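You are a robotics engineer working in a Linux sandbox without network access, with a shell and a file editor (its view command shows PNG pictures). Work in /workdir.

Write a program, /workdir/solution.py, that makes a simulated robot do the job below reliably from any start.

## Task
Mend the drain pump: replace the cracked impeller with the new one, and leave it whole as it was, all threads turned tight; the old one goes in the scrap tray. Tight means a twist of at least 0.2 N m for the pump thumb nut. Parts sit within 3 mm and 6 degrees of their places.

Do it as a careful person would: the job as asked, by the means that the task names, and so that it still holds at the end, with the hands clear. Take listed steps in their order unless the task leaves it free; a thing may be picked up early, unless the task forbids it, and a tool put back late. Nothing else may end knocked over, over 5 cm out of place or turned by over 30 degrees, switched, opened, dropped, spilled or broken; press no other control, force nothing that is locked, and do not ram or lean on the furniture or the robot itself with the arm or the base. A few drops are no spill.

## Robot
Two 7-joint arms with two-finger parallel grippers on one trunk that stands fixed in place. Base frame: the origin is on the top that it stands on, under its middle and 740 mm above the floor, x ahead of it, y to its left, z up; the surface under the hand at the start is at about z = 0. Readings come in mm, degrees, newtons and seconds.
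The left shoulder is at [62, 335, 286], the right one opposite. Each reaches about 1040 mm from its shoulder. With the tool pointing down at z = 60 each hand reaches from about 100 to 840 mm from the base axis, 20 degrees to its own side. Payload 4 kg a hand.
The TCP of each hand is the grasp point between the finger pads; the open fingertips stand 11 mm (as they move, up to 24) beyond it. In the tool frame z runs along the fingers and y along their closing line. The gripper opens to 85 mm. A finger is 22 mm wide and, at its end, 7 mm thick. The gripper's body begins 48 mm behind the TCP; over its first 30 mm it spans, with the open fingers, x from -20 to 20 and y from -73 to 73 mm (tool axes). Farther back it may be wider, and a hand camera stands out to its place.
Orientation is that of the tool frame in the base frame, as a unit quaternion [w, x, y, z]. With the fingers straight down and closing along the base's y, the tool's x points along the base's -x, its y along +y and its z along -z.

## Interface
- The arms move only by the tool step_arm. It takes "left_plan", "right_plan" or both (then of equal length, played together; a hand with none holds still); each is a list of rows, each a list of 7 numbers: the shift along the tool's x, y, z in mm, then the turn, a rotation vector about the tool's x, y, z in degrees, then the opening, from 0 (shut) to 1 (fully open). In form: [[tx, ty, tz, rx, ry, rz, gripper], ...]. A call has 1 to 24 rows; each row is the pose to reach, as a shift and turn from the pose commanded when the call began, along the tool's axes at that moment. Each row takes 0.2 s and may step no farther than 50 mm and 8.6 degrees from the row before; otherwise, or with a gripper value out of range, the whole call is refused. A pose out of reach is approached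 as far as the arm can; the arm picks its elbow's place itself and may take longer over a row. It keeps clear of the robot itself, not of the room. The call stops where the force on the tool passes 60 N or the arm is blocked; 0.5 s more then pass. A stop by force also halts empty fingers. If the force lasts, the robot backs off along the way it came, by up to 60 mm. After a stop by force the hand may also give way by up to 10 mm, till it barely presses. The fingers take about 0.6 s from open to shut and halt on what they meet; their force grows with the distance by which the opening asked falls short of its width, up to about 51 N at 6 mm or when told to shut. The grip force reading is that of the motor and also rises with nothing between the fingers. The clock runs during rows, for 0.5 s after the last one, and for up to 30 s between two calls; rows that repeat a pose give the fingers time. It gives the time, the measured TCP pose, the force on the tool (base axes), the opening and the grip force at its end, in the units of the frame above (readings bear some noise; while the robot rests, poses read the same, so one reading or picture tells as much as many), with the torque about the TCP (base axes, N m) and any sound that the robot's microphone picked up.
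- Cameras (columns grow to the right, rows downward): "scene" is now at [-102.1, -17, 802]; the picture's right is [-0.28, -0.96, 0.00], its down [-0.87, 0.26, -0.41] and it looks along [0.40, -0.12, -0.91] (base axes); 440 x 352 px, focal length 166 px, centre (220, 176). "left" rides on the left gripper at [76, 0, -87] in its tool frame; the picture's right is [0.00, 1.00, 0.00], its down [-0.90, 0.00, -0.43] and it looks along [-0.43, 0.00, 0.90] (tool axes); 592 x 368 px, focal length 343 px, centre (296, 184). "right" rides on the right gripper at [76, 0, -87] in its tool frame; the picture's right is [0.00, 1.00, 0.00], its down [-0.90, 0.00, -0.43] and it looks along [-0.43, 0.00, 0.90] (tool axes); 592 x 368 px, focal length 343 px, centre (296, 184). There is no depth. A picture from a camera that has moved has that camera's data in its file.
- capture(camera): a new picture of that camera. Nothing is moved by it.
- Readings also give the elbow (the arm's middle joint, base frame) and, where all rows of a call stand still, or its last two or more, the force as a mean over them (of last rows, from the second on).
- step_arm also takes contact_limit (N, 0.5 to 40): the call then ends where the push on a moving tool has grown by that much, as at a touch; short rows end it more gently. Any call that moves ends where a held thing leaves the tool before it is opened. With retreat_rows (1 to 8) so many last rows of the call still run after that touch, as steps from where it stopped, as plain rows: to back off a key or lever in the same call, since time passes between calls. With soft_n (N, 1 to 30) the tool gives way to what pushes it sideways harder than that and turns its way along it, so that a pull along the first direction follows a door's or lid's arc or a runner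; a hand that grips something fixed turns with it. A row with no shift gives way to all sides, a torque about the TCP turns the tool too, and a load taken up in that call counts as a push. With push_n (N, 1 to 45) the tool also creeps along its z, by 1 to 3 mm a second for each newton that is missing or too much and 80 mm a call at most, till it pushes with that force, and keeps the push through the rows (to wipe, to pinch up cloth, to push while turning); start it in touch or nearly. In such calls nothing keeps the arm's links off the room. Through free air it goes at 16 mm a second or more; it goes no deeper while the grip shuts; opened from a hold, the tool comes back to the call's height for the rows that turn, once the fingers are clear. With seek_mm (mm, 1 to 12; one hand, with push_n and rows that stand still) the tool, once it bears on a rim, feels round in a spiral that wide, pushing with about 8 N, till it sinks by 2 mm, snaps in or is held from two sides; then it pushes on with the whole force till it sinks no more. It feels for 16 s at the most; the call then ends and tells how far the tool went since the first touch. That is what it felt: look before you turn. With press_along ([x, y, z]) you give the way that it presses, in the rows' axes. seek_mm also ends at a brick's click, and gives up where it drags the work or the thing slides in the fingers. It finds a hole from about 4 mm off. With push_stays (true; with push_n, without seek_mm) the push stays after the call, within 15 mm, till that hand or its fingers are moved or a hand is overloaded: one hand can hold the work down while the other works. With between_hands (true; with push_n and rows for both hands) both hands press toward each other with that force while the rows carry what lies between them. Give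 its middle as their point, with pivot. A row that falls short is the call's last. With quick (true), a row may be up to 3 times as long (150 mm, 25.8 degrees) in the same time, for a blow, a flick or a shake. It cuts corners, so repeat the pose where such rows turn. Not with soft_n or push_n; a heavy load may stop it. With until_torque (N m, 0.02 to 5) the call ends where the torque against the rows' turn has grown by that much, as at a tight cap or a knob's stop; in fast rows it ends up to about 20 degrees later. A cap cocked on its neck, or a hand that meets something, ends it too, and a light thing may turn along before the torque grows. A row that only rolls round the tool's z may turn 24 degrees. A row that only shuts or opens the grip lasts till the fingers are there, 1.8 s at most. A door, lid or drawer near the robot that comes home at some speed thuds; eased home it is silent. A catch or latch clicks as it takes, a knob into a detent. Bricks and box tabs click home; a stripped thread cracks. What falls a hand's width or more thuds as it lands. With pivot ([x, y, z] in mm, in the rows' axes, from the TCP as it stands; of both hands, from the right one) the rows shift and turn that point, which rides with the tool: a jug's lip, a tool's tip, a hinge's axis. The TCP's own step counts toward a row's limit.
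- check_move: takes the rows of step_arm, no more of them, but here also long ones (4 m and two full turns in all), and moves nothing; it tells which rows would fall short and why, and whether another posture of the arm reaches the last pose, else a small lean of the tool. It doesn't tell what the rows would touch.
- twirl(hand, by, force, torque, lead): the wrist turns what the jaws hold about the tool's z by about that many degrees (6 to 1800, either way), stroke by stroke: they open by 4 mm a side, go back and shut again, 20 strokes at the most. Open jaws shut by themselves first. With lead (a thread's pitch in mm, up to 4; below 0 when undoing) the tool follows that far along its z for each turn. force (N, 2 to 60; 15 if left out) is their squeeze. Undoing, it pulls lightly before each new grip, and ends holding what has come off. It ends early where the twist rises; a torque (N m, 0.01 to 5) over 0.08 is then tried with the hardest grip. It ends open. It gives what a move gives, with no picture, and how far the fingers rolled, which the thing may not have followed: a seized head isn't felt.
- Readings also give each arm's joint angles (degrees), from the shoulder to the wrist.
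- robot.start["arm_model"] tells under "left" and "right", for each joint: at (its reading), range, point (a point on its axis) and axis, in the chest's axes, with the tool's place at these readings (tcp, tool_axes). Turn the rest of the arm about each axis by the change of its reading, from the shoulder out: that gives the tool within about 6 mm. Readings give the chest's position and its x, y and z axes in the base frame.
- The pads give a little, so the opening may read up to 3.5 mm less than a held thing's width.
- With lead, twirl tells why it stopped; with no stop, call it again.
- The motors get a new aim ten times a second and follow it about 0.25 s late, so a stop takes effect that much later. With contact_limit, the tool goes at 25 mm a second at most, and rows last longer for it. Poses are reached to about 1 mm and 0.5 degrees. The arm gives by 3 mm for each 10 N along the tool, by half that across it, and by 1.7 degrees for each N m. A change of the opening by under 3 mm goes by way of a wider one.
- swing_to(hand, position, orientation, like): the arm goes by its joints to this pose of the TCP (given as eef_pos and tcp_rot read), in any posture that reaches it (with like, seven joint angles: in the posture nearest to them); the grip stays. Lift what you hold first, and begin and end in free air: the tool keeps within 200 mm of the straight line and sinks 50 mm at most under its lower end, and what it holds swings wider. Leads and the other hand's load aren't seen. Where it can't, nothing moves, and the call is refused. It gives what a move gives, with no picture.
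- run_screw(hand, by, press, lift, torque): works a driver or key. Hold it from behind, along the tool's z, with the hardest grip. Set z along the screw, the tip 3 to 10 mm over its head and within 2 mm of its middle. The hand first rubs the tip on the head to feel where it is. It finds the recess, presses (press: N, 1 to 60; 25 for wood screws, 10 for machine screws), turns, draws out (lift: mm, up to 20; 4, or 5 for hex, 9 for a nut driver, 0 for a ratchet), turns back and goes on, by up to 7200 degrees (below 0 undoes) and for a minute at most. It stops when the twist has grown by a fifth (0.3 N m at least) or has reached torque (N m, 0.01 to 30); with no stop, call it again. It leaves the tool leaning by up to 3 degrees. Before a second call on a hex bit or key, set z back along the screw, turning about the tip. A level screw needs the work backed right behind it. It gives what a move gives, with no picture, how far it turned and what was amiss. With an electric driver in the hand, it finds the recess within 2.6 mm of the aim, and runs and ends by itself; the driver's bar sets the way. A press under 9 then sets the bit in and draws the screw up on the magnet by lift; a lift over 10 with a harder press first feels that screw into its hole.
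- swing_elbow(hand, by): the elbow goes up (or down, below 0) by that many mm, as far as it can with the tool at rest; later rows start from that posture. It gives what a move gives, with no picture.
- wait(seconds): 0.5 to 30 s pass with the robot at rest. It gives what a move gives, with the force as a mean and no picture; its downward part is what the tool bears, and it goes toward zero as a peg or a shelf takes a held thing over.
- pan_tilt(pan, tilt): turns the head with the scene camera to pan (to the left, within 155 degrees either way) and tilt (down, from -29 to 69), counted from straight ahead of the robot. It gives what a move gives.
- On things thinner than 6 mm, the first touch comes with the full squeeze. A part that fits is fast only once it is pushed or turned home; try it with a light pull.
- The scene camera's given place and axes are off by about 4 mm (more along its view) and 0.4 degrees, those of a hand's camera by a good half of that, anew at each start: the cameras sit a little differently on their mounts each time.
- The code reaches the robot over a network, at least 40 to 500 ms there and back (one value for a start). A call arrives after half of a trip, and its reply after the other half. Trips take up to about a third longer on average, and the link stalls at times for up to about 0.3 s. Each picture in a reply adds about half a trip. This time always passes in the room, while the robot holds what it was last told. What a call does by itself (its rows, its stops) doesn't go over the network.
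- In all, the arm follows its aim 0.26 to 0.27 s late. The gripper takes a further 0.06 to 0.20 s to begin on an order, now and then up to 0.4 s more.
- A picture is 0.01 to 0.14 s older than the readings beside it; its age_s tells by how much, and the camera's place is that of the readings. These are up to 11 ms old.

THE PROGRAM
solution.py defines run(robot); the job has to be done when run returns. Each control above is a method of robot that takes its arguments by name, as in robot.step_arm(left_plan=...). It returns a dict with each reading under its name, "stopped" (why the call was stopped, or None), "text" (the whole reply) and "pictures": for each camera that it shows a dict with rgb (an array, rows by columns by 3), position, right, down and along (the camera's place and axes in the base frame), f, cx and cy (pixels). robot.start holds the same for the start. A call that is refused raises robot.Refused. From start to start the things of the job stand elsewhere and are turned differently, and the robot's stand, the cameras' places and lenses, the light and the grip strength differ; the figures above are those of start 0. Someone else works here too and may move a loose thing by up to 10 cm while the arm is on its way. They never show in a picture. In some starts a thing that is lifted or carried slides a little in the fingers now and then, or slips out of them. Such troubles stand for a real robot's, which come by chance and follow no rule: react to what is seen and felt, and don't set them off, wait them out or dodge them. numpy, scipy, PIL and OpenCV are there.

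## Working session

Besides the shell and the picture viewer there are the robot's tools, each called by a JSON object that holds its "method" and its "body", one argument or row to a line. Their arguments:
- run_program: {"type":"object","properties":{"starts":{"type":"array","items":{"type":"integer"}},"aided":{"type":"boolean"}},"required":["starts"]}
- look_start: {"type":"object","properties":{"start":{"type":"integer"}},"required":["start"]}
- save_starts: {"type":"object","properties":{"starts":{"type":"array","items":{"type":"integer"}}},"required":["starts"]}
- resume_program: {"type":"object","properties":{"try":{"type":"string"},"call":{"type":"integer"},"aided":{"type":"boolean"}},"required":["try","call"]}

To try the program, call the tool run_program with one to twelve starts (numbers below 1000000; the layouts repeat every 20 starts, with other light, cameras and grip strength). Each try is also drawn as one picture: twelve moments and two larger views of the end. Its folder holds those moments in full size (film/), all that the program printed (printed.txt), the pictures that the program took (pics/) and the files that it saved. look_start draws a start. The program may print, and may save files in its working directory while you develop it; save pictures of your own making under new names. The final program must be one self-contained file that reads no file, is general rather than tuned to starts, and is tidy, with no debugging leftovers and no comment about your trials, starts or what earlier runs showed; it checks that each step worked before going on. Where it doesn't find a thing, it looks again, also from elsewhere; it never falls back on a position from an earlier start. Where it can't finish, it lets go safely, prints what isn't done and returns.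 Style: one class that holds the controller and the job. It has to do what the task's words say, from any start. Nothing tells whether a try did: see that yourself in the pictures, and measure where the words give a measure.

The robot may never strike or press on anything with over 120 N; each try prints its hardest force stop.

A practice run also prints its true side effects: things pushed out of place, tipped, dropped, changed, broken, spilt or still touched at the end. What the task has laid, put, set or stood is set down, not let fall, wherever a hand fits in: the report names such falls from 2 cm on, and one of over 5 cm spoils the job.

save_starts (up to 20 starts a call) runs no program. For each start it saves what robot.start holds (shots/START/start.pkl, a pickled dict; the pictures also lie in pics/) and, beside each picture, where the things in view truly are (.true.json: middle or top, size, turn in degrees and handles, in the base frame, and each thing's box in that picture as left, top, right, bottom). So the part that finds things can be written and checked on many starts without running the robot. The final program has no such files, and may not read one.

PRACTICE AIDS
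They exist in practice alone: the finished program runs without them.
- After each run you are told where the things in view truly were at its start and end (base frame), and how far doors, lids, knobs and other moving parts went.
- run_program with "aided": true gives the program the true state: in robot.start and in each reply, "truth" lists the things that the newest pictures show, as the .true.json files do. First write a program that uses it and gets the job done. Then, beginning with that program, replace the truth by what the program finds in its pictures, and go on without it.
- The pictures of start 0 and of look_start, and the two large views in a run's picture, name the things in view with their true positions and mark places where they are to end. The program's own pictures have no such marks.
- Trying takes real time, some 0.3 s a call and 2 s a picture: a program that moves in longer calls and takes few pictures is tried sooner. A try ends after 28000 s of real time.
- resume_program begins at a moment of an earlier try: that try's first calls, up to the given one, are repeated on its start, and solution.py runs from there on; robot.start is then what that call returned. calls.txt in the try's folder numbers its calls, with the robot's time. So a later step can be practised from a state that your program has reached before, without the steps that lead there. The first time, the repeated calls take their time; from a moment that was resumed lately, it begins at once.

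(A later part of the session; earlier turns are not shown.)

```bash
cd /workdir && sed -n 310,630p src/job.py
```

```text
        radius = THINGS[name]["radius"]
        for twin in self.twins(name):
            mask = mask * (distances(twin) > radius + CELL)
        return list(patches(mask, radius, self.bench))

    def spot(self, name, view):
        """Measures an upright thing where it was, or wherever its colour shows; tells if it was there."""
        thing, last = THINGS[name], self.loose.get(name)
        shape = self.pump_shape() if name == "pump" else thing["shape"]
        view = dict(view, cover=view["cover"] + self.solids([self.held] if self.held else []))
        mask, floor = colour_maps(view, thing["level"])[thing["colour"]], colour_maps(view, TRAY_FLOOR)
        play = (5, 5, 0, 0, 0, 0 if shape is NUT else 5)
        mount_play = (0,) * 6 if self.hand in self.mounts else MOUNT_PLAY
        all_yaws = (0,) if shape is NUT else range(0, thing["period"], 3 if shape is TRAY else 6)

        def fits_round(middle, yaws, reach):
            middle = frame((*middle[:2, 3], floor_under(floor, middle, thing["radius"]) * ("grip" in thing)),
                           yaw_of(middle))
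            pitch = 2.5 * math.dist(view["pose"][:3, 3], middle[:3, 3]) / view["f"]
            steps = np.arange(-reach, reach + pitch, pitch)
            shifts = np.array(list(itertools.product(steps, steps, [0])))
            for guess in scan(shape, view, [middle @ frame(yaw=yaw) for yaw in yaws], shifts, 2):
                met, pose, _ = refine(shape, guess, [view], play, mount_play=mount_play)
                coloured = mask[distances(pose) < thing["radius"]].mean()
                if self.plausible(name, pose):
                    yield met * min(0.5 + 1.5 * coloured, 1.5 if shape is TRAY else 1), pose

        fits = [(0.0, last)]
        if last is not None:
            fits += fits_round(last, (-4, 0, 4) if thing["period"] == 360 else all_yaws, 7 if name == "pump" else 12)
        for _, middle in self.candidates(name, mask):
            met, pose = best(fits)
            if name == "pump" and (met > SURE or met > LIKELY and last is not None and apart(pose, last) < 3):
                break
            if met > SURE and apart(pose, middle) < 0.3 * thing["radius"]:
                break
            fits += fits_round(middle, all_yaws, 6 + 0.45 * thing["radius"])
        met, pose = best(fits)
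        if met >= LIKELY:
            self.loose[name] = pose
        return met >= LIKELY

    def likely_places(self, name, views, place):
        """Places where a part may lie: where several views agree on its colour, and the given place itself."""
        thing, found = THINGS[name], []
        for level in range(10, 110, 15):
            votes = np.mean([colour_maps(view, level)[thing["colour"]] for view in views], 0)
            near = (distances(place) < 200) & (distances(self.loose["pump"]) < (80 if level > 55 else math.inf))
            found += self.candidates(name, votes ** 2 * near)
        places = [patch for _, patch in sorted(found, key=lambda item: -item[0])]
        places = [patch for k, patch in enumerate(places) if all(apart(patch, other) > 25 for other in places[:k])]
        return places[:2] + [frame((*place[:2, 3], 0))]

    def examine(self, name, views, place):
        """Measures a part near a place from several views, however it lies; tells if it was there."""
        thing, shape = THINGS[name], THINGS[name]["shape"]
        places, from_middle = self.likely_places(name, views, place), frame((0, 0, -thing["top"] / 2))
        views = [dict(view, cover=view["cover"] + placed(self.pump_shape(), self.loose["pump"])) for view in views]
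        steps, fits = 4.0 * np.arange(-(thing["radius"] // 6), thing["radius"] // 6 + 1), []
        play = (9, 9, 9, 9, 9, 0 if shape is NUT else 9)
        for leans, place in itertools.product(((0, 180), (90, 122, 135), (18, 36, 54, 70, 106, 150, 165)), places):
            rests = [resting(shape, pitched(lean) @ frame(yaw=spin) @ from_middle) for lean in leans
                     for spin in (range(0, thing["period"], 15) if lean % 180 and shape is not NUT else [0])]
            on_the_pump = apart(place, self.loose["pump"]) < 60 and (shape is not COVER or 0 in leans)
            floors = (1, 58, 66, 74, 82, 90) if on_the_pump else (1,)
            for pose in tumble(shape, views, rests, place, np.array(list(itertools.product(steps, steps, floors)))):
                for reaches in ((8, 7, 6, 5, 4), (4, 3, 2, 2)):
                    met, pose, _ = refine(shape, pose, views, play, pose @ np.linalg.inv(from_middle), reaches=reaches)
                fits.append((met * self.plausible(name, pose), pose))
            if best(fits)[0] > (SURE if shape is COVER else CERTAIN):
                break
        met, pose = best(fits)
        if met >= LIKELY:
            if stands(pose):
                pose = frame((*apply(pose, (0, 0, thing["level"]))[:2], 0), yaw_of(pose))
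            floor = floor_under(colour_maps(views[0], TRAY_FLOOR), pose @ np.linalg.inv(from_middle), thing["radius"])
            gap = lowest(placed(shape, pose)) - floor
            self.loose[name] = raised(pose, -gap) if gap < 6 else pose
        return met >= LIKELY

    def find(self, name):
        """Looks for a loose thing from three sides of its last place, and then wherever its colour shows."""
        thing = THINGS[name]

        def places():
            if name in self.loose:
                yield self.loose[name]
            for y in (0, 280, -280):
                mask = colour_maps(self.look_at(frame((270, y, 0))), thing["level"])[thing["colour"]]
                yield from (place for _, place in self.candidates(name, mask)[:2])

        for place in places():
            views = (self.look_at(place, roll) for roll in (0, 80, -80))
            if self.examine(name, list(views), place) if "grip" in thing else any(self.spot(name, v) for v in views):
                return
        raise RuntimeError(f"the {name} is nowhere to be seen")

    def sight(self, name, view=None):
        """Brings what is known of a thing's place up to date; tells whether it was seen from where the hand is.

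        A part that has been moved may also have been upset, so it gets a closer look.
        """
        name = "pump" if name in self.fitted else name
        before = self.loose[name]
        if self.spot(name, view or self.look()) and ("grip" not in THINGS[name] or apart(before, self.loose[name]) < 15):
            return True
        self.find(name)
        if not stands(self.loose[name]):
            self.fallen.add(name)
            raise RuntimeError(f"the {name} has fallen over")
        return False

    def calibrate(self):
        """Finds the errors of the working hand's camera from views of the pump from all sides.

        The mount is the error that turns with the hand; the bias, against the tool's readings, does not.
        """
        self.find("pump")
        views, arms = [], []
        for roll, height, aside in ((-90, 215, 45), (-90, 160, -10), (0, 185, -35), (90, 160, 10), (90, 215, -45)):
            before = self.loose["pump"]
            self.travel(self.facing(before[:3, 3] + (0, 0, height), roll) @ frame((0, aside, 0)))
            view = self.look()
            if not self.spot("pump", view) or apart(before, self.loose["pump"]) > 12:
                raise RuntimeError("the pump is not where it was just seen")
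            views.append(view)
            arms.extend(view["pose"][:3, 3] - self.tool[:3, 3])
        met, pose, mount = refine(self.pump_shape(), self.loose["pump"], views, (9, 9, 0, 0, 0, 9),
                                  mount_play=MOUNT_PLAY, reaches=(12, 10, 8, 6, 5, 4, 3, 2, 2))
        if met < LIKELY:
            raise RuntimeError("the views of the pump do not agree")
        slopes = np.vstack([np.hstack([view["pose"][:3, :3], np.eye(3, 2)]) for view in views])
        bias = np.append(np.linalg.lstsq(slopes, arms, rcond=None)[0][3:], 0)
        self.loose["pump"], self.mounts[self.hand] = frame(-bias) @ pose, (mount, bias)

    def measure_fitted(self, name, view):
        """How a part sits on the pump, in the pump's frame, or None where it does not show there."""
        thing, expected = THINGS[name], self.where(name)
        view = dict(view, cover=view["cover"] + self.solids(["pump", *self.fitted.keys() - {name}]))
        yaws = range(-45, 45, 6) if thing["shape"] is IMPELLER else (0,)
        shifts = np.outer(np.arange(-8, 12.0), (0, 0, 1))
        fits = [refine(thing["shape"], guess, [view], (0.1, 0.1, 5, 0, 0, 5 if len(yaws) > 1 else 0))[:2]
                for guess in scan(thing["shape"], view, [expected @ frame(yaw=yaw) for yaw in yaws], shifts, 2)]
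        met, pose = best(fits)
        return np.linalg.inv(self.loose["pump"]) @ pose if met >= FAINT else None

    def measure_hold(self, view, axis, reach):
        """Measures where the held part is along one axis of the tool; a single view does not tell two apart.

        A part that has slid along the fingers may also have swung between the pads; tells whether it has.
        """
        if self.held in self.fallen:
            return False
        shape, pads = THINGS[self.held]["shape"], self.tool @ frame((0, 0, 13))
        shifts = np.outer(np.arange(-reach, reach + 0.1, 0.5), pads[:3, axis])

        def fit(swings, play):
            play = np.add(play, (0, 0.5, 0, 0, 0, 0 if shape is NUT else 2)) + 3 * np.eye(6)[axis]
            poses = [pads @ pitched(swing) @ np.linalg.inv(pads) @ self.where(self.held) for swing in swings]
            guesses = scan(shape, view, poses, shifts, 1)
            return best([refine(shape, guess, [view], play, pads)[:2] for guess in guesses])

        met, pose = fit((0,), 0)
        swung_met, swung_pose = fit(range(-28, 29, 4), (1, 0, 0, 0, 2, 0)) if axis == ALONG else (0, pose)
        swung = swung_met > max(FAINT, 1.15 * met + 0.04) and lean_of(np.linalg.inv(pose) @ swung_pose) > 3
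        if swung or met >= FAINT:
            self.hold = np.linalg.inv(self.tool) @ (swung_pose if swung else pose)
        return swung

    def survey(self):
        """Clears the view, maps the bare table and finds the pump, the scrap tray and the new impeller."""
        for hand in sorted(SIDES, key=lambda h: -SIDES[h] * self.readings[h + "_eef_pos"][1]):
            self.park(hand)
        self.call(self.robot.pan_tilt, pan=0, tilt=66)
        view = make_view(self.robot.capture(camera="scene")["pictures"]["scene"])
        self.free, self.to_edge, self.to_wall = map_table(view)
        self.bench = (self.to_edge > 25) & (GRID[..., 0] > 70)
        for name in ("pump", "scrap tray", "new impeller"):
            mask = colour_maps(view, THINGS[name]["level"])[THINGS[name]["colour"]]
            for pose in self.loose.values():
                mask &= distances(pose) > 75
            for _, pose in self.candidates(name, mask)[:1]:
                self.loose[name] = pose
        self.use(self.best_hand(self.loose["pump"][:3, 3]) if "pump" in self.loose else "right")
        for name in ("scrap tray", "new impeller"):
            if name not in self.loose:
                self.find(name)

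    # Handling

    def lose(self, name):
        """Notes that a part has fallen, somewhere near its last place."""
        self.loose[name] = frame((*self.where(name)[:2, 3], 0))
        self.fallen.add(name)
        self.fitted.pop(name, None)
        self.held = self.hold = None

    def grips(self, name, goals):
        """Ways to hold an upright part: the tool's pose in the part's frame, the gap, a cost and the goals."""
        thing = THINGS[name]
        for yaw, tilt in itertools.product(thing["yaws"], range(-30, 31, 10)):
            between_tips = (0, 0, thing["grip"] - 19 + 11 * abs(math.sin(math.radians(tilt))))
            yield tool_down(between_tips, yaw, tilt) @ frame((0, 0, -19)), thing["width"], 0, goals

    def pinches(self, name, pose, places, leans):
        """The same for a fallen part, which the tool turns to one of the leans by tilting as it carries it."""
        thing = THINGS[name]
        for yaw in math.degrees(math.atan2(pose[2, 1], pose[2, 0])) + np.arange(0, 360, 45):
            along, aslant, up = (pose @ frame(yaw=yaw))[2, :3]
            if abs(aslant) > 0.25:
                continue
            rests = {lean: resting(thing["shape"], pitched(lean) @ frame(yaw=-yaw))
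                     for lean in {*leans, *np.negative(leans)}}
            for (rank, (level, width)), tilt, depth in itertools.product(
                    enumerate(thing["pinches"]), (-45, -35, -20, 0, 20, 35, 45, 60, 70), (14, 18, 21)):
                tilt += math.degrees(math.atan2(along, up))
                grip = tool_down((0, 0, level), yaw, tilt) @ frame((0, 0, -depth))
                if not inside(thing["shape"], apply(grip, hand_points(width + 3))).any():
                    for lean, rest in rests.items():
                        if -48 < wrap(tilt + lean) < 72:
                            yield grip, width, 4 * rank + depth / 2 + abs(lean) / 3, [place @ rest for place in places]

    def clasps(self, name, pose, places):
        """The same for taking a fallen part round the middle of any of its pieces, only to lay it elsewhere."""
        shape = placed(THINGS[name]["shape"], pose)
        points, rest = edge_points(shape), resting(THINGS[name]["shape"], frame(turn=pose[:3, :3]))
        middles = [edge_points([solid]).mean(0) for solid in shape if "profile" in solid]
        for middle, yaw, tilt in itertools.product(middles, range(0, 360, 30), (-25, 0, 25)):
            tool = tool_down(middle, yaw, tilt) @ frame((0, 0, -16))
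            x, y, z = apply(np.linalg.inv(tool), points).T
            between = np.append(y[(abs(x) < 12) & (z < 24)], 0)
            tool, width = tool @ frame((0, (between.min() + between.max()) / 2, 0)), np.ptp(between)
            if 14 < width < 60 and not inside(shape, apply(tool, hand_points(width + 3))).any():
                yield np.linalg.inv(pose) @ tool, width, 30 + width / 2, [place @ rest for place in places]

    def clashes(self, pose, name, width):
        """Whether the hand at a pose, open round a part, would meet the table, a wall, the robot or another thing."""
        points = apply(pose, hand_points(width + THINGS[name]["margin"]))
        others = self.solids({*self.loose, *self.fitted} - {name}) + placed(TRAY_RIM, self.loose["scrap tray"])
        for x, y, _ in (np.zeros(3), *self.shoulder.values()):
            others.append(lathe([(60, 0), (60, 300)], at=frame((x, y, 0))))
        in_the_room = under(self.to_wall, points) * under(self.to_edge, points - LEAFLET_LEAN * points[:, [2]]) > 0
        return points[:, 2].min() < 1 or not in_the_room.all() or inside(others, points, 0.5).any()

    def plans(self, name, start, ways):
        """The ways to move a part that work, easiest first: the hand, its pose on the part, the gap and the goal."""
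        options = []
        for (grip, width, cost, goals), hand in itertools.product(ways, SIDES):
            cost += self.strain(hand, start @ grip) + (hand != self.hand) * 1.5
            if cost < math.inf and not self.clashes(start @ grip, name, width):
                cost += 25 * sum(np.abs(untwist(np.linalg.inv(miss) @ start @ grip)).max() < 20 for miss in self.misses)
                options += [(cost + self.strain(hand, goal @ grip), hand, grip, width, goal) for goal in goals or [start]]
        for cost, hand, grip, width, goal in sorted(options, key=lambda option: option[0]):
            if cost < math.inf and not self.clashes(goal @ grip, name, width):
                yield hand, start @ grip, width, goal

    def plan(self, name, goals):
        return next(self.plans(name, self.where(name), self.grips(name, goals)), None)

    def righting(self, name):
        """A move that rights a fallen part, or else one after which the next can, or else one to an open place."""
        thing, start, places, tried = THINGS[name], self.loose[name], self.free_places(name, SIDES, 16), set()

        def last_move(pose):
            leans = np.linspace(0, thing["steady"], 3)
            return next(self.plans(name, pose, self.pinches(name, pose, places, leans)), None)

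        move = last_move(start)
        if move:
            return move
        ways = [*self.pinches(name, start, places, thing.get("halfway", [])), *self.clasps(name, start, places)]
        for move in self.plans(name, start, ways):
            axis = tuple(np.round(move[-1][:3, 2:] / (0.2, 5)).flat)
            if axis not in tried and last_move(move[-1]):
                return move
            tried.add(axis)
            if len(tried) > 60:
                break
        elsewhere = [place for place in places if apart(place, start) > 50]
        return next(self.plans(name, start, self.clasps(name, start, elsewhere)), None)

    def come_over(self, name, choose):
        """Brings a hand just over a part, looking on the way; choose gives the hand and its pose on the part."""
        thing = THINGS[name]
        lift = 70
        for _ in range(6):
            hand, aim = choose()
            self.use(hand)
            self.travel(raised(aim, lift))
            if abs(self.gap - thing["width"] - thing["margin"]) > 2:
                self.grip(thing["width"] + thing["margin"])
            view = self.look()
            seen = self.sight(name, view)
            if seen and name in self.fitted and thing["shape"] is IMPELLER and not self.sits_right(name, view):
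                raise RuntimeError(f"the {name} is not seen on its shaft")
            hand, fresh = choose()
            change = untwist(np.linalg.inv(aim) @ fresh)
            if seen and lift < 70 and hand == self.hand and np.abs(change).max() < 6:
                self.settle(self.within_reach(raised(fresh, lift - 4)))
                return fresh
            lift = thing["top"] + 24 - thing["grip"] + 12 if seen else 70
        raise RuntimeError(f"the {name} does not keep still")

    def grasp(self, name, aim, width):
        """Lowers the open fingers round a part and closes them; a loose part that they miss may be upset."""
        if self.lower(aim, 3) < 6:
            self.grip(0)
            if abs(self.gap - width) <= (7 if name in self.fallen else 2.5):
                return
        if name in self.loose:
            self.fallen.add(name)
            self.misses.append(aim)
        raise RuntimeError(f"the fingers did not get hold of the {name}")

    def take_up(self, name, aim):
        """Notes how the closed fingers hold a part, and lifts it; an impeller's blades centre it on the aim."""
        centred = THINGS[name]["shape"] is IMPELLER and name not in self.fallen
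        self.held, self.hold = name, np.linalg.inv(aim if centred else self.tool) @ self.where(name)
        self.fitted.pop(name, None)
        self.loose.pop(name, None)
        self.measure_hold(self.look(), ALONG if centred else ACROSS, 3)
```

```bash
cd /workdir && cat src/vision.py; cat dev/debug.py dev/m_all.py dev/ed.py
```

```text
"""Mends the drain pump: swaps the cracked impeller for the new one and closes the pump again.

Things are found by their colour and then measured by fitting the edges of their shapes to the
pictures of the hand cameras. Lengths are in mm, angles in degrees, poses are 4 x 4 matrices.
"""
import itertools
import math

import cv2
import numpy as np
from scipy.ndimage import grey_closing
from scipy.spatial.transform import Rotation


# Poses

def frame(position=(0, 0, 0), yaw=0.0, turn=None):
    """The pose at a position with a yaw or a rotation matrix."""
    pose, c, s = np.eye(4), math.cos(math.radians(yaw)), math.sin(math.radians(yaw))
    pose[:3, :3] = ((c, -s, 0), (s, c, 0), (0, 0, 1)) if turn is None else turn
    pose[:3, 3] = position
    return pose


def twist(six):
    """The pose given by a shift and a rotation vector."""
    return frame(six[:3], turn=Rotation.from_rotvec(six[3:], degrees=True).as_matrix())


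def untwist(pose):
    return np.concatenate([pose[:3, 3], Rotation.from_matrix(pose[:3, :3]).as_rotvec(degrees=True)])


def pitched(angle):
    return twist([0, 0, 0, 0, angle, 0])


def tool_down(position, yaw, tilt=0.0):
    """A tool that points down; a positive tilt swings it about its closing line, camera upward."""
    return frame(position, yaw) @ pitched(180 + tilt)


def eased(tool):
    """A tool's pose with a steep tilt taken out."""
    return tool if lean_of(tool) > 148 else tool_down(tool[:3, 3], yaw_of(tool))


def raised(pose, by):
    return frame((0, 0, by)) @ pose


def apply(pose, points):
    return np.asarray(points, float) @ pose[:3, :3].T + pose[:3, 3]


def yaw_of(pose):
    return math.degrees(math.atan2(-pose[0, 1], pose[1, 1]))


def lean_of(pose):
    return math.degrees(math.acos(np.clip(pose[2, 2], -1, 1)))


def apart(a, b):
    """The level distance between two poses."""
    return math.dist(a[:2, 3], b[:2, 3])


def wrap(angle):
    return (angle + 180) % 360 - 180


# Shapes, as lists of solids

def lathe(profile, bore=0.0, at=np.eye(4)):
    return {"at": at, "profile": np.array(profile, float), "bore": bore}


def block(low, high, at=np.eye(4)):
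    return {"at": at, "low": np.array(low, float), "high": np.array(high, float)}


def outline(corners, at=np.eye(4)):
    return {"at": at, "corners": np.array(corners, float)}


def placed(shape, pose):
    return [dict(solid, at=pose @ solid["at"]) for solid in shape]


def inside(shape, points, grow=0.0):
    hit = np.zeros(points.shape[:-1], bool)
    for solid in shape:
        p = apply(np.linalg.inv(solid["at"]), points.reshape(-1, 3)).reshape(points.shape)
        if "low" in solid:
            hit |= ((p > solid["low"] - grow) & (p < solid["high"] + grow)).all(-1)
        elif "profile" in solid:
            radii, heights = solid["profile"].T
            level = (p[..., 2] > heights[0] - grow) & (p[..., 2] < heights[-1] + grow)
            r, z = np.hypot(p[level, 0], p[level, 1]), p[level, 2]
            hollow = solid["bore"] - grow if solid["bore"] else 0
            hit[level] |= (r < np.interp(z, heights, radii) + grow) & (r >= hollow)
    return hit


def solid_edges(solid, eye, spacing):
    """Points on the edges and outlines of a solid, each with the edge's direction, in its own frame."""
    runs = []

    def line(a, b):
        a, b = np.array(a, float), np.array(b, float)
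        count = int(math.dist(a, b) / spacing)
        if count >= 2:
            points = a + np.outer((np.arange(count) + 0.5) / count, b - a)
            runs.append(np.hstack([points, np.tile((b - a) / math.dist(a, b), (count, 1))]))

    def circle(r, z):
        a = np.linspace(0, 2 * np.pi, max(14, int(2 * np.pi * r / spacing)), endpoint=False)
        runs.append(np.stack([r * np.cos(a), r * np.sin(a), 0 * a + z, -np.sin(a), np.cos(a), 0 * a], 1))

    if "corners" in solid:
        for a, b in zip(solid["corners"], np.roll(solid["corners"], 1, 0)):
            line(a, b)
    elif "low" in solid:
        for corner in np.ndindex(2, 2, 2):
            a = np.where(corner, solid["high"], solid["low"])
            for axis in np.eye(3, dtype=bool):
                line(a, np.where(axis, solid["high"], a))
    else:
        profile = solid["profile"]
        for r, z in profile:
            circle(r, z)
        if solid["bore"]:
            circle(solid["bore"], profile[0, 1])
            circle(solid["bore"], profile[-1, 1])
        away, bearing = math.hypot(eye[0], eye[1]), math.atan2(eye[1], eye[0])
        for (r, z), (r2, z2) in zip(profile, profile[1:]):
            if r == r2 and away > 1.5 * r:
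                for a in bearing + np.array([-1, 1]) * math.acos(r / away):
                    line((r * math.cos(a), r * math.sin(a), z), (r * math.cos(a), r * math.sin(a), z2))
    return np.concatenate(runs)


def edge_points(shape):
    return np.concatenate([apply(solid["at"], solid_edges(solid, np.zeros(3), 3)[:, :3]) for solid in shape])


def lowest(shape):
    return edge_points(shape)[:, 2].min()


def resting(shape, pose):
    """The pose, lowered or raised until the shape touches the table."""
    return raised(pose, -lowest(placed(shape, pose)))


def visible_edges(shape, view, spacing=2.0):
    """The edge points of a placed shape that nothing hides, their directions, and how many face the camera."""
    eye = view["pose"][:3, 3]

    def unhidden(solids, steps):
        rays = (eye - points) / np.linalg.norm(eye - points, axis=1, keepdims=True)
        seen = ~inside(solids, points[:, None] + rays[:, None] * steps[:, None], -0.1).any(1)
        return points[seen], tangents[seen]

    edges = [solid_edges(solid, apply(np.linalg.inv(solid["at"]), eye), spacing) for solid in shape]
    points = np.concatenate([apply(solid["at"], e[:, :3]) for solid, e in zip(shape, edges)])
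    tangents = np.concatenate([e[:, 3:] @ solid["at"][:3, :3].T for solid, e in zip(shape, edges)])
    for steps in (np.arange(0.6, 6, 0.8), np.arange(6, 90, 2.0)):
        points, tangents = unhidden(shape, steps)
    return *unhidden(view["cover"], np.arange(2, 330, 3.0)), len(points)


# Pictures

def make_view(picture, mount=np.eye(4), cover=(), bias=0.0):
    """A picture with its camera's pose, corrected by mount and bias; cover is what stands before the camera."""
    axes = Rotation.from_matrix(np.stack([picture[k] for k in ("right", "down", "along")], 1)).as_matrix()
    rgb = cv2.GaussianBlur(np.asarray(picture["rgb"], np.float32), (0, 0), 0.6)
    pose = frame(np.subtract(picture["position"], bias), turn=axes) @ mount
    return {"pose": pose, "f": picture["f"], "cover": list(cover),
            "centre": np.array([picture["cx"], picture["cy"]]) - 0.5, "rgb": rgb, "tone": 16 * np.sqrt(rgb + 8)}


def pixels(view, points):
    p = apply(np.linalg.inv(view["pose"]), points.reshape(-1, 3)).reshape(points.shape)
    return view["centre"] + view["f"] * p[..., :2] / np.maximum(p[..., 2:], 1.0)


def sample(image, uv):
    uv = uv.astype(np.float32)
    return cv2.remap(image, uv[..., 0], uv[..., 1], cv2.INTER_LINEAR, borderMode=cv2.BORDER_REPLICATE)


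def framed(view, uv):
    return ((uv > 3) & (uv < np.array(view["rgb"].shape[1::-1]) - 4)).all(-1)


CELL = 3.0
GRID = np.stack(np.meshgrid(np.arange(-60, 720, CELL), np.arange(-720, 720, CELL), indexing="ij"), -1)


def distances(pose):
    """How far each cell of the level grid is from a pose."""
    return np.linalg.norm(GRID - pose[:2, 3], axis=-1)


def under(level_map, points):
    """The values of a map on the level grid under the given points."""
    cells = np.clip(np.round((points[:, :2] - GRID[0, 0]) / CELL), 0, np.array(level_map.shape) - 1).astype(int)
    return level_map[tuple(cells.T)]


def cheapest(cost):
    """The place on the table with the least cost."""
    return frame((*GRID[np.unravel_index(cost.argmin(), cost.shape)], 0))


def depth_in(mask):
    """How far each cell of the level grid is from the nearest cell outside a mask."""
    return cv2.distanceTransform(mask.astype(np.uint8), cv2.DIST_L2, 5) * CELL


def colour_maps(view, height):
    """Where each colour shows on the level grid at the given height."""
    uv = pixels(view, np.dstack([GRID, np.full(GRID.shape[:2], height)]))
    red, green, blue = np.log(sample(view["rgb"], uv) + 6).transpose(2, 0, 1)
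    a, b = red - green, green - blue
    wood = (a > 0.25) & (abs(a - b) < 0.4)
    hidden = np.zeros(view["rgb"].shape[:2], np.uint8)
    for solid in view["cover"]:
        if "low" in solid:
            corners = apply(solid["at"], list(itertools.product(*zip(solid["low"], solid["high"]))))
            cv2.fillConvexPoly(hidden, cv2.convexHull(pixels(view, corners).astype(np.int32)), 1)
    seen = framed(view, uv) & (sample(hidden, uv) == 0)
    light, tint = (v - np.median(v[wood & seen] if (wood & seen).any() else v) for v in (green, b - a))
    grey = (abs(a) < 0.25) & (abs(b) < 0.32)
    maps = {"seen": seen, "wood": wood, "grey": grey, "white": grey & (light > 0.5) & (a + b > -0.25),
            "red": a - b > 0.5, "blue": a + b < -0.45, "yellow": (b > 0.55) & (a < 0.3),
            "brown": (a > 0.25) & (tint > 0.1)}
    return {colour: mask & seen for colour, mask in maps.items()}


def floor_under(maps, pose, radius):
    """The height of what a part lies on, the table or a tray's floor, by the colours round it."""
    ring = abs(distances(pose) - radius - 7) < 5
    return TRAY_FLOOR * ((maps["red"] | maps["blue"])[ring].sum() > maps["wood"][ring].sum())


def map_table(view):
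    """How far each cell is from anything but bare table, from the table's far edge, and from the walls alone.

    Things on the table cut narrow notches into the far edge of the bare wood, the leaflet a wide one.
    """
    free = depth_in(cv2.medianBlur(colour_maps(view, 0)["wood"].astype(np.uint8), 3))
    edge = np.pad((GRID[..., 0] * (free > 15)).max(0) + 15, 200)
    return free, *(depth_in(GRID[..., 0] < grey_closing(edge, round(notch / CELL))[200:-200]) for notch in (220, 520))


def disc(radius):
    return cv2.getStructuringElement(cv2.MORPH_ELLIPSE, (2 * round(radius / CELL) + 1,) * 2)


def patches(mask, radius, allowed, count=3):
    """The merits and places of the patches of a mask that best match a free-standing disc of that radius."""
    inner, outer = (cv2.filter2D(mask.astype(np.float32), -1, disc(r) / disc(r).sum()) for r in (radius, 2 * radius))
    merit = (inner - (4 * outer - inner) / 3) * allowed
    for _ in range(count):
        if merit.max() < 0.2:
            return
        place = cheapest(-merit)
        yield merit.max(), place
        merit[distances(place) < 2 * radius] = 0


def edge_maps(view, slack):
    """For eight directions, how clear an edge across it lies within slack pixels of each pixel."""
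    dx, dy = (cv2.Sobel(view["tone"], -1, *d) / 8 for d in ((1, 0), (0, 1)))
    slopes = np.stack([np.linalg.norm(dx * math.cos(a) + dy * math.sin(a), axis=2) for a in np.arange(8) * np.pi / 8])
    steepest = slopes.max(0) + 1e-3
    maps = np.clip((steepest - 3) / 14, 0, 1) * (slopes / steepest) ** 8
    near = np.ones((2 * slack - 1,) * 2)
    return np.stack([cv2.GaussianBlur(cv2.dilate(m, near), (0, 0), 0.5 * slack) for m in maps])


def edges_met(view, maps, points, tangents, shifts):
    """For each shift of some edge points, how many of them meet an edge of the picture."""
    along = pixels(view, points + tangents) - pixels(view, points)
    across = np.round(np.arctan2(along[:, 0], -along[:, 1]) * 8 / np.pi).astype(int) % 8
    uv = np.round(pixels(view, points + shifts[:, None])).astype(int)
    shown = framed(view, uv)
    return (maps[across, uv[..., 1] * shown, uv[..., 0] * shown] * shown).sum(1)


def scan(shape, view, poses, shifts, slack):
    """Of the given poses under the given shifts, the three whose edges best meet the picture's."""
    maps, merits = edge_maps(view, slack), np.zeros((len(poses), len(shifts)))
    for merit, pose in zip(merits, poses):
        points, tangents, facing = visible_edges(placed(shape, pose), view, 3.5)
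        if len(points) >= 12:
            merit += edges_met(view, maps, points, tangents, shifts) / max(len(points), 0.6 * facing)
    return [frame(shifts[merits[k].argmax()]) @ poses[k] for k in np.argsort(-merits.max(1))[:3]]


def tumble(shape, views, rests, place, shifts):
    """The same from several views high above, for a shape that lies near a place in one of some ways, at any yaw."""
    maps, found = [edge_maps(view, 3) for view in views], []
    for rest in rests:
        points, tangents, _ = visible_edges(placed(shape, rest), {"pose": frame((0, 0, 330)), "cover": []}, 4.5)
        for pose in (place @ frame(yaw=yaw) for yaw in range(0, 360, 12)):
            merits = sum(edges_met(view, edges, apply(pose, points), tangents @ pose[:3, :3].T, shifts)
                         for view, edges in zip(views, maps)) / len(points)
            found.append((merits.max(), frame(shifts[merits.argmax()]) @ pose @ rest))
    poses = []
    for _, pose in sorted(found, key=lambda item: -item[0]):
        if all(np.abs(pose - other)[:3, 2:].max() > 0.2 for other in poses):
            poses.append(pose)
        if len(poses) == 6:
            break
    return poses


def edge_offsets(view, uv, normal, reach):
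    """How far along its normal each point is from an edge in the picture, and how clear that edge is."""
    offsets = np.arange(-reach - 1, reach + 1.01, 0.5)
    probe = uv[:, None] + normal[:, None] * offsets[:, None]
    along = (normal[:, ::-1] * [1, -1])[:, None]
    profile = sum(sample(view["tone"], probe + k * along) for k in (-1, 0, 1)) / 3
    slope = np.linalg.norm(profile[:, 2:] - profile[:, :-2], axis=2) / math.sqrt(3)
    left, mid, right, offsets = slope[:, :-2], slope[:, 1:-1], slope[:, 2:], offsets[2:-2]
    merit = np.where((mid >= left) & (mid > right), np.sqrt(mid) * np.exp(-(offsets / reach) ** 2), 0)
    peak = np.arange(len(uv)), merit.argmax(1)
    bend = np.minimum(left[peak] - 2 * mid[peak] + right[peak], -1e-6)
    offset = offsets[peak[1]] + 0.25 * np.clip((left[peak] - right[peak]) / bend, -1, 1)
    return offset, np.clip((mid[peak] - 2) / 8, 0, 1) * (merit[peak] > 0) * framed(view, uv)


def refine(shape, pose, views, play, pivot=None, mount_play=(0,) * 6, reaches=(5, 4, 3, 2, 2)):
    """Fits a shape's edges to the views by least squares.

    The pose may give by about play along and about the axes of pivot, and the camera on its mount by
    mount_play. Gives the share of edges that were met, the pose and the change of the mount.
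    """
    pivot = frame(pose[:3, 3]) if pivot is None else pivot
    spread = np.concatenate([play, mount_play])
    free, x = np.flatnonzero(spread), np.zeros(12)

    def motion(values):
        return pivot @ twist(values[:6]) @ np.linalg.inv(pivot)

    def project(values, view, points):
        return pixels(dict(view, pose=view["pose"] @ twist(values[6:])), apply(motion(values), points))

    edges = [visible_edges(placed(shape, pose), view) for view in views]
    if min(len(points) for points, _, _ in edges) < 20:
        return 0.0, pose, np.eye(4)
    for reach in reaches:
        rows, misses, met = [np.diag(1 / spread[free])], [-x[free] / spread[free]], []
        for view, (points, tangents, facing) in zip(views, edges):
            uv = project(x, view, points)
            normal = (project(x, view, points + 0.2 * tangents) - uv)[:, ::-1] * [1, -1]
            normal /= np.linalg.norm(normal, axis=1, keepdims=True) + 1e-9
            offset, clarity = edge_offsets(view, uv, normal, reach)
            weight = np.sqrt(clarity / (1 + (4 * offset / reach) ** 2))
            moved = np.stack([project(x + 1e-3 * step, view, points) - uv for step in np.eye(12)[free]])
            rows.append((1e3 * (moved * normal).sum(2) * weight).T)
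            misses.append(offset * weight)
            met.append((clarity * np.exp(-offset ** 2)).sum() / max(framed(view, uv).sum(), 0.55 * facing))
        x[free] += np.linalg.lstsq(np.vstack(rows), np.concatenate(misses), rcond=None)[0]
    return min(met), motion(x) @ pose, twist(x[6:])


def best(fits):
    """Of pairs of a share of met edges and a pose, the one with the greatest share."""
    return max(fits, key=lambda fit: fit[0], default=(0.0, None))


# The things of the job, each with its origin in the middle of its foot

def rounded_square(half, corner, height):
    arc = [(half - corner, half - corner, height) + frame(yaw=a)[:3, 0] * corner for a in (0, 30, 60, 90)]
    return outline(np.concatenate([apply(frame(yaw=a), arc) for a in range(0, 360, 90)]))


STUDS = (-48, 48)
MOTOR = [block((-59.7, -45, 0), (59.7, 45, 5.5)), block((-59.3, -39.5, 53.7), (59.3, 31.4, 58)),
         lathe([(7.4, 58), (7.4, 60)]), lathe([(3, 60), (3, 75.4)]),
         outline([(-5.1, -34.2, 58), (-19.4, -29.9, 58), (-19.4, -38.8, 58)]),
         *(lathe([(3, 58), (3, 80), (1.85, 84)], at=frame((x, 0, 0))) for x in STUDS)]
COVER = [lathe([(27.6, 0), (27.6, 23.8), (24.5, 26.8)]),
         lathe([(13, 26.8), (13, 45), (13.9, 45.01), (13, 48.8)], 9.8),
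         lathe([(9.1, 15), (9.1, 57.8)], 6.3, twist([8, 0, 12.8, 90, 0, 0])),
         block((24, -6.8, 0), (42, 6.8, 8.9)), block((-42, -6.8, 0), (-24, 6.8, 8.9)),
         *(lathe([(9, 0), (9, 14)], 3.9, frame((x, 0, 0))) for x in STUDS)]
NUT = [lathe([(7.9, 0), (5.9, 4.4), (5.9, 14.8), (12.9, 14.81), (12.9, 24)], 3.1)]
IMPELLER = [lathe([(20, 0), (20, 3.1)]), lathe([(7, 3.1), (7, 18)], 3.3),
            *(block((6.5, -1.25, 3.1), (20, 1.25, 15.4), frame(yaw=a)) for a in range(0, 360, 90))]
TRAY = [rounded_square(65.2, 14, 13)]
TRAY_RIM = [block((60, -65, 0), (66, 65, 15), frame(yaw=a)) for a in range(0, 360, 90)]


# ---- development logging
import time as _time, traceback as _tb, pickle as _pk
np.set_printoptions(precision=2, suppress=True, linewidth=220)
_S = dict(job=None, truth={}, n=0, depth=0, fits=[], pic=None)
_NAMES = {'pump': 'drain pump motor', 'cover': 'pump cover', 'first nut': 'pump thumb nut', 'second nut': 'pump thumb nut'}
_LOG = open('log.txt', 'w')
def _log(*a):
    j = _S['job']; print('%6.1f' % j.readings['t'], '  ' * _S['depth'], *a, flush=True, file=_LOG)
def _note(rep):
    t = rep.get('truth') if isinstance(rep, dict) else None
    if t:
        new = {}
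        for x in (t['things'] if isinstance(t, dict) else t): new.setdefault(x['name'], []).append(x)
        _S['truth'].update(new)
def _true(name, pose=None):
    l = _S['truth'].get(_NAMES.get(name, name))
    if not l: return ''
    t = l[0] if pose is None else min(l, key=lambda t: math.dist(t['centre'][:2], pose[:2, 3]))
    return 'TRUE %s z%s yaw %s tilt %s' % (t['centre'][:2], t['foot_top_z'][0], t['yaw'], t['tilt'])
def _ps(p): return '(%.1f %.1f %.1f y%.1f l%.1f)' % (*p[:3, 3], yaw_of(p), min(lean_of(p), 180 - lean_of(p)))
class _Robot:
    def __init__(s, r): s.r = r; s.start = r.start; s.Refused = r.Refused; s.calls = 0
    def __getattr__(s, k):
        f = getattr(s.r, k)
        def g(**kw):
            rep = f(**kw); _note(rep); s.calls += 1
            if k == 'capture': _S['n'] += 1
            else:
                j = _S['job']; h = j.hand
                x = [l for l in rep['text'].split('\n') if l.strip() and not l.startswith(('left', 'right', 'chest', 'head', 't:', 'truth', 'hardest', 'stops so'))]
                if k != 'step_arm' or x or _VERBOSE or rep[h + '_joint angles'][5] < 3:
                    _log('#%d' % s.calls, k, {a: b for a, b in kw.items() if 'plan' not in a and a not in ('position', 'orientation', 'like')}, rep[h + '_eef_pos'], 'F', rep[h + '_contact_force'], 'T', rep[h + '_ft_torque'][2], 'gap', rep[h + '_finger_gap'], 'q', [round(a) for a in rep[h + '_joint angles']], 'elb', [round(a) for a in rep[h + '_elbow']], str(x)[:150] if x else '')
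            return rep
        return g
_refine = refine
def refine(shape, pose, views, *a, **k):
    r = _refine(shape, pose, views, *a, **k); _S['fits'].append((r, shape, views[-1])); return r
def _overlay(tag):
    if not _S['fits']: return 'no fit'
    (met, pose, mount), shape, view = max(_S['fits'], key=lambda f: f[0][0])
    view = dict(view, pose=view['pose'] @ mount)
    im = cv2.resize((255 * (np.clip(view['rgb'][:, :, ::-1], 0, 255) / 255) ** 0.8).astype(np.uint8), None, fx=2, fy=2)
    for q in pixels(view, visible_edges(placed(shape, pose), view)[0]): cv2.circle(im, tuple(int(v) for v in np.round(q * 2 + 0.5)), 1, (0, 0, 255), -1)
    cv2.putText(im, '%d %s %.2f' % (_S['n'], tag, met), (8, 30), 0, 1, (0, 255, 0), 2)
    cv2.imwrite('fit_%03d_%s.jpg' % (_S['n'], tag.replace(' ', '_')), im)
    out = 'met %.2f of %d %s' % (met, len(_S['fits']), np.array(sorted((f[0][0] for f in _S['fits']), reverse=True)[1:5]))
    _S['fits'].clear(); return out
def _wrap(name, after=None, enter=False):
    f = getattr(PumpRepair, name, None)
    if f is None: return
    def g(self, *a, **k):
        if enter:
            _log('>', name, *[x for x in a if isinstance(x, (str, int, float))], self.hand, '#%d' % self.robot.calls); _S['depth'] += 1
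        else: _S['fits'].clear()
        t0 = _time.process_time()
        try: r = f(self, *a, **k)
        except (RuntimeError, self.robot.Refused): raise
        finally:
            if enter: _S['depth'] -= 1
        if after: after(self, a, r, _time.process_time() - t0)
        return r
    setattr(PumpRepair, name, g)
_wrap('spot', lambda s, a, r, dt: _log('pic', _S['n'], 'spot', a[0], r, _overlay('spot ' + a[0]), _ps(s.loose[a[0]]) if a[0] in s.loose else None, _true(a[0], s.loose.get(a[0])), '%.1fs' % dt))
_wrap('measure_hold', lambda s, a, r, dt: _log('pic', _S['n'], 'hold', a[1], s.held, 'SWUNG' if r else '', _overlay('hold ' + s.held), s.hold[:3, 3], _ps(s.where(s.held)), _true(s.held, s.where(s.held)), '%.1fs' % dt))
_wrap('measure_fitted', lambda s, a, r, dt: _log('pic', _S['n'], 'fitted', a[0], _overlay('fitted ' + a[0]), None if r is None else _ps(r), _true(a[0], s.where(a[0]))))
_wrap('calibrate', lambda s, a, r, dt: _log('mount', untwist(s.mounts[s.hand][0]), 'bias', s.mounts[s.hand][1], 'met %.2f' % _S['fits'][-1][0][0], _ps(s.loose['pump']), _true('pump')), True)
_wrap('lower', lambda s, a, r, dt: _log('lower short %.1f' % r, _ps(s.tool)) if abs(r) > 1 else None)
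def _rel(s, name):
    l = _S['truth'].get('pump thumb nut'); m = _S['truth'].get('drain pump motor')
    if l and m:
        t = min(l, key=lambda t: math.dist(t['centre'][:2], s.where(name)[:2, 3])); return 'nut rel %d z %s motor %s %s' % ((t['yaw'] - m[0]['yaw']) % 360, t['centre'][2], m[0]['centre'], m[0]['yaw'])
_wrap('tighten', lambda s, a, r, dt: _log('tighten', a, r, 'turned %.1f' % (40 - s.roll(s.hand, s.tool)), _ps(s.tool), _rel(s, a[0])))
_wrap('advance', lambda s, a, r, dt: _log('advance %.0f' % a[1], 'z %.1f' % s.fitted[a[0]][2, 3], _ps(s.tool), 'gf', s.readings[s.hand + '_grasp_force'], 'elb', [round(x) for x in s.readings[s.hand + '_elbow']], _rel(s, a[0])))
_wrap('examine', lambda s, a, r, dt: _log('pic', _S['n'], 'examine', a[0], r, _overlay('examine ' + a[0]), _ps(s.loose[a[0]]) if a[0] in s.loose else None, 'lean %.0f' % lean_of(s.loose[a[0]]) if a[0] in s.loose else None, _true(a[0], s.loose.get(a[0])), '%.1fs' % dt))
_wrap('plan', lambda s, a, r, dt: _log('NO PLAN', a[0]) if not r else None)
_wrap('righting', lambda s, a, r, dt: _log('righting', a[0], r and (r[0], _ps(r[1]), 'camz %.2f' % r[1][2, 0], round(r[2], 1), _ps(r[3]), 'lean %.0f' % lean_of(r[3])), '%.1fs' % dt))
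_wrap('free_places', lambda s, a, r, dt: _log('free place', a[0], r[0][:2, 3]))
for _n in ('survey', 'find', 'take_off', 'scrap', 'fit', 'fasten', 'pick', 'put', 'free_the_hand', 'stand_up'): _wrap(_n, None, True)
def _dump(j):
    _pk.dump({k: v for k, v in j.__dict__.items() if k not in ('robot',) and k != 'readings'}, open('state_%04d.pkl' % j.robot.calls, 'wb'))
_attempt = PumpRepair.attempt
def _att(self, step, *a):
    _dump(self); _log('STEP', a, '#%d' % self.robot.calls); return _attempt(self, step, *a)
PumpRepair.attempt = _att
_print = print
def print(*a, **k):
    if 'file' not in k: _log('!!!!', *a); a = ('%.0f s #%d' % (_S['job'].readings['t'], _S['job'].robot.calls),) + a
    _print(*a, **k)
def _restore(robot, run, call):
    import json, glob
    from PIL import Image
    j = PumpRepair.__new__(PumpRepair); j.robot = _Robot(robot); j.readings = dict(robot.start); j.robot.calls = call
    j.fallen = set(); j.misses = []
    j.__dict__.update(_pk.load(open('/workdir/runs/%s/state_%04d.pkl' % (run, call), 'rb')))
    f = sorted(glob.glob('/workdir/runs/%s/pics/0*_scene.json' % run))[1]
    p = json.load(open(f)); p['rgb'] = np.array(Image.open(f[:-5] + '.png').convert('RGB'))
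    j.free, j.to_edge, j.to_wall = map_table(make_view(p)); j.bench = (j.to_edge > 25) & (GRID[..., 0] > 70)
    return j
_examine = PumpRepair.examine
def _ex(self, name, views, place):
    _pk.dump((name, [{k: (v.astype(np.float16) if k == 'rgb' else v) for k, v in w.items() if k != 'tone'} for w in views], place, {k: v for k, v in self.__dict__.items() if k not in ('robot', 'readings', 'free')}, _S['truth']), open('examine_%03d.pkl' % _S['n'], 'wb'))
    return _examine(self, name, views, place)
PumpRepair.examine = _ex
_FROM = None
def run(robot):
    j = _S['job'] = _restore(robot, *_FROM) if _FROM else PumpRepair(_Robot(robot)); _note(robot.start)
    t0 = _time.time()
    try: _main(j)
    except Exception: _tb.print_exc(file=__import__('sys').stdout)
    print('END real %.0f s, cpu %.0f s, pics %d calls %d' % (_time.time() - t0, _time.process_time(), _S['n'], j.robot.calls))
_VERBOSE = False
def _main(j): j.run()
class F:
    def __init__(s,p): s.p='/workdir/'+p; s.t=open(s.p).read()
    def sub(s,a,b,n=1):
        assert s.t.count(a)==n,(s.t.count(a),a)
        s.t=s.t.replace(a,b)
    def cut(s,start,end,new):
        assert s.t.count(start)==1,(s.t.count(start),start)
        a=s.t.index(start); b=s.t.index(end,a+1); s.t=s.t[:a]+new+s.t[b:]
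    def save(s): open(s.p,'w').write(s.t)
```

```bash
cd /workdir && ls dev runs shots && cat dev/t12.py && cat dev/m_upset.py && cat dev/m_drop.py
```

```text
dev:
base.py
build.sh
chk1.py
debug.py
dims.json
e1.py
e10.py
e11.py
e12.py
e13.py
e2.py
e3.py
e4.py
e5.py
e6.py
e7.py
e8.py
e9.py
ed.py
fitdims.py
fitdims2.py
m_all.py
m_drop.py
m_survey.py
m_upset.py
models.py
mont.py
ortho.py
ov.py
t1.py
t10.py
t11.py
t12.py
t13.py
t14.py
t15.py
t16.py
t2.py
t3.py
t4.py
t5.py
t6.py
t7.py
t8.py
t9.py
vis.py

runs:
002_start1
003_start0
004_start0
005_start0
006_start0
007_start0
008_start0
009_start0
010_start0
011_start0
012_start0
013_start0
014_start0
015_start0
016_start1
016_start12
016_start19
016_start4
017_start0
017_start1
018_start2
018_start3
019_start11
019_start12
019_start3
019_start4
020_start12
021_start4
022_start4
023_start4
024_start4
025_start4
026_start4

shots:
0
1
10
11
12
13
14
15
16
17
18
19
2
3
4
5
6
7
8
9
from t5 import *
import pickle,sys,time,types
def world(s):
    r=pickle.load(open(f'/workdir/shots/{s}/start.pkl','rb')); truth={x['name']:x for c in ('scene','left','right') for x in json.load(open(f'/workdir/shots/{s}/pics/000_{c}.true.json'))['things']}
    runs=sorted(glob.glob(f'/workdir/runs/0??_start{s}'))
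    P=[p for run in runs if int(run.split('/')[-1][:3])>=16 for p in load(run.split('/')[-1])[1:2] if 'scene' in p['name'] and int(p['name'][:3])<20]
    j=PumpRepair(types.SimpleNamespace(start=r))
    j.free,j.to_edge,j.to_wall=map_table(make_view(P[-1] if P else r['pictures']['scene'])); j.bench=(j.to_edge>25)&(GRID[...,0]>70)
    for n,tn in (("pump",'drain pump motor'), ("scrap tray",'scrap tray'), ("new impeller",'new impeller')):
        if tn not in truth: return None
        j.loose[n]=frame((*truth[tn]['centre'][:2],0),truth[tn]['yaw'])
    j.hand=j.best_hand(j.loose['pump'][:3,3])
    return j
def one(a):
    s,name,lean,seed=a; spin=None
    if not isinstance(lean,int): spin=180-math.degrees(math.atan2(-lean[1],-lean[0])); lean=round(math.degrees(math.acos(-lean[2])))
    j=world(s)
    if j is None: return None
    rng=np.random.default_rng(seed+100*s); th=THINGS[name]
    j.fitted.pop(name,None); j.fallen.add(name); j.loose.pop(name,None)
    while True:
        p=resting(th['shape'],frame(j.loose['pump'][:3,3]+(*rng.normal(0,100,2),0),rng.uniform(0,360))@pitched(lean)@frame(yaw=rng.uniform(0,360) if spin is None else spin))
        pts=edge_points(placed(th['shape'],p))
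        if not inside(j.solids({*j.loose,*j.fitted}),pts,1).any() and under(j.bench,pts).all() and np.hypot(*pts[:,:2].T).min()>60: break
    j.loose[name]=p; t=time.time(); out='%2d %-12s %3d at %4.0f %4.0f pump %3.0f wall %3.0f:'%(s,name,lean,*p[:2,3],apart(p,j.loose['pump']),under(j.to_edge,p[None,:3,3])[0])
    tl=lambda T:math.degrees(math.atan2(T[2,0],-T[2,2]))
    for k in range(5):
        m=j.righting(name)
        if not m: out+=' NONE'; break
        h,aim,w,goal=m; rel=goal@np.linalg.inv(j.loose[name])@aim
        out+=' [%s w%.0f t%.0f r%.0f > t%.0f r%.0f l%.0f]'%(h[0],w,tl(aim),j.roll(h,aim),tl(rel),j.roll(h,rel),lean_of(goal))
        j.loose[name]=goal; j.hand=h
        if lean_of(goal)<=th['steady']+1: break
    else: out+=' LOOP'
    print(out,'%.0fs'%(time.time()-t),flush=True)
if __name__=='__main__':
    from multiprocessing import Pool
    cases=[(s,n,l,k) for s in eval(sys.argv[1]) for k,(n,l) in enumerate(eval(sys.argv[2]))]
    with Pool(2) as p: p.map(one,cases,1)
_VERBOSE = False
_FROM = ('019_start4', 284)
def _upset(j, name, leans):
    def go(lean):
        if name in j.fitted:
            j.pick(name, []); j.set_aside()
        j.fallen.discard(name); j.find(name); j.fallen.add(name)
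        pose = j.loose[name] @ (pitched(0.01) if stands(j.loose[name]) else np.eye(4))
        ways = j.pinches(name, pose, j.free_places(name, SIDES, 4), [lean])
        if 'impeller' in name:
            ways = [(g, w, c, [p @ resting(IMPELLER, pitched(lean if g[2, 0] < 0 else -lean) @ frame(yaw=-yaw_of(g))) for p in j.free_places(name, SIDES, 24)]) for g, w, c, _ in j.grips(name, []) if g[2, 0] < -0.3]
        choice = next(j.plans(name, pose, ways), None)
        if not choice: raise ValueError('no way to upset')
        hand, aim, width, goal = choice
        j.use(hand); j.travel(raised(aim, 50)); j.grip(width + THINGS[name]["margin"]); j.settle(raised(aim, 40))
        j.grasp(name, aim, width); j.take_up(name, aim); j.set_down([goal])
    _log('UPSET', name, leans)
    try:
        for lean in leans:
            try: go(lean)
            except RuntimeError as e: print('upset failed', e); j.free_the_hand(); go(lean)
    except (RuntimeError, ValueError) as e: print('upset failed', e); j.free_the_hand()
    j.fallen.add(name)
    ok = j.attempt(lambda: name in j.fallen and j.stand_up(name))
    print(name, ok)
    return ok
def _main(j):
    for name, leans in _UPSETS:
        if not _upset(j, name, leans): j.fallen.discard(name); j.attempt(j.free_the_hand)
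    j.attempt(j.park, j.hand)
_UPSETS = [('new impeller', [90]), ('cracked impeller', [90]), ('new impeller', [90])]
_VERBOSE = False
_FROM = ('019_start4', 284)
def _drop(j, name, to, tilt=0):
    def go():
        j.pick(name, [])
        j.rise()
        here = j.tool
        goal = frame(np.subtract((*to, 0), (*here[:2, 3], 0))) @ here
        if tilt: j.move(here @ pitched(tilt)); goal = goal @ pitched(tilt)
        half = frame((j.tool[:3, 3] - goal[:3, 3]) * min(1, 70 / apart(j.tool, goal))) @ goal
        j.move(half); j.lose(name); j.opening[j.hand] = 50; j.move(goal)
        j.loose[name] = frame((*j.tool[:2, 3], 0))
    _log('DROP', name, to, tilt)
    if not j.attempt(go): return False
    j.free_the_hand()
    ok = j.attempt(lambda: name in j.fallen and j.stand_up(name))
    print(name, ok)
    return ok
def _main(j):
    for name, to, tilt in _DROPS:
        if not _drop(j, name, to, tilt): j.fallen.discard(name); j.attempt(j.free_the_hand)
    j.attempt(j.park, j.hand)
_DROPS = [('first nut', (330, 60), 0), ('new impeller', (300, 120), 0), ('second nut', (300, 0), 0), ('cracked impeller', (330, -60), 0), ('cover', (330, 100), 0)]
```

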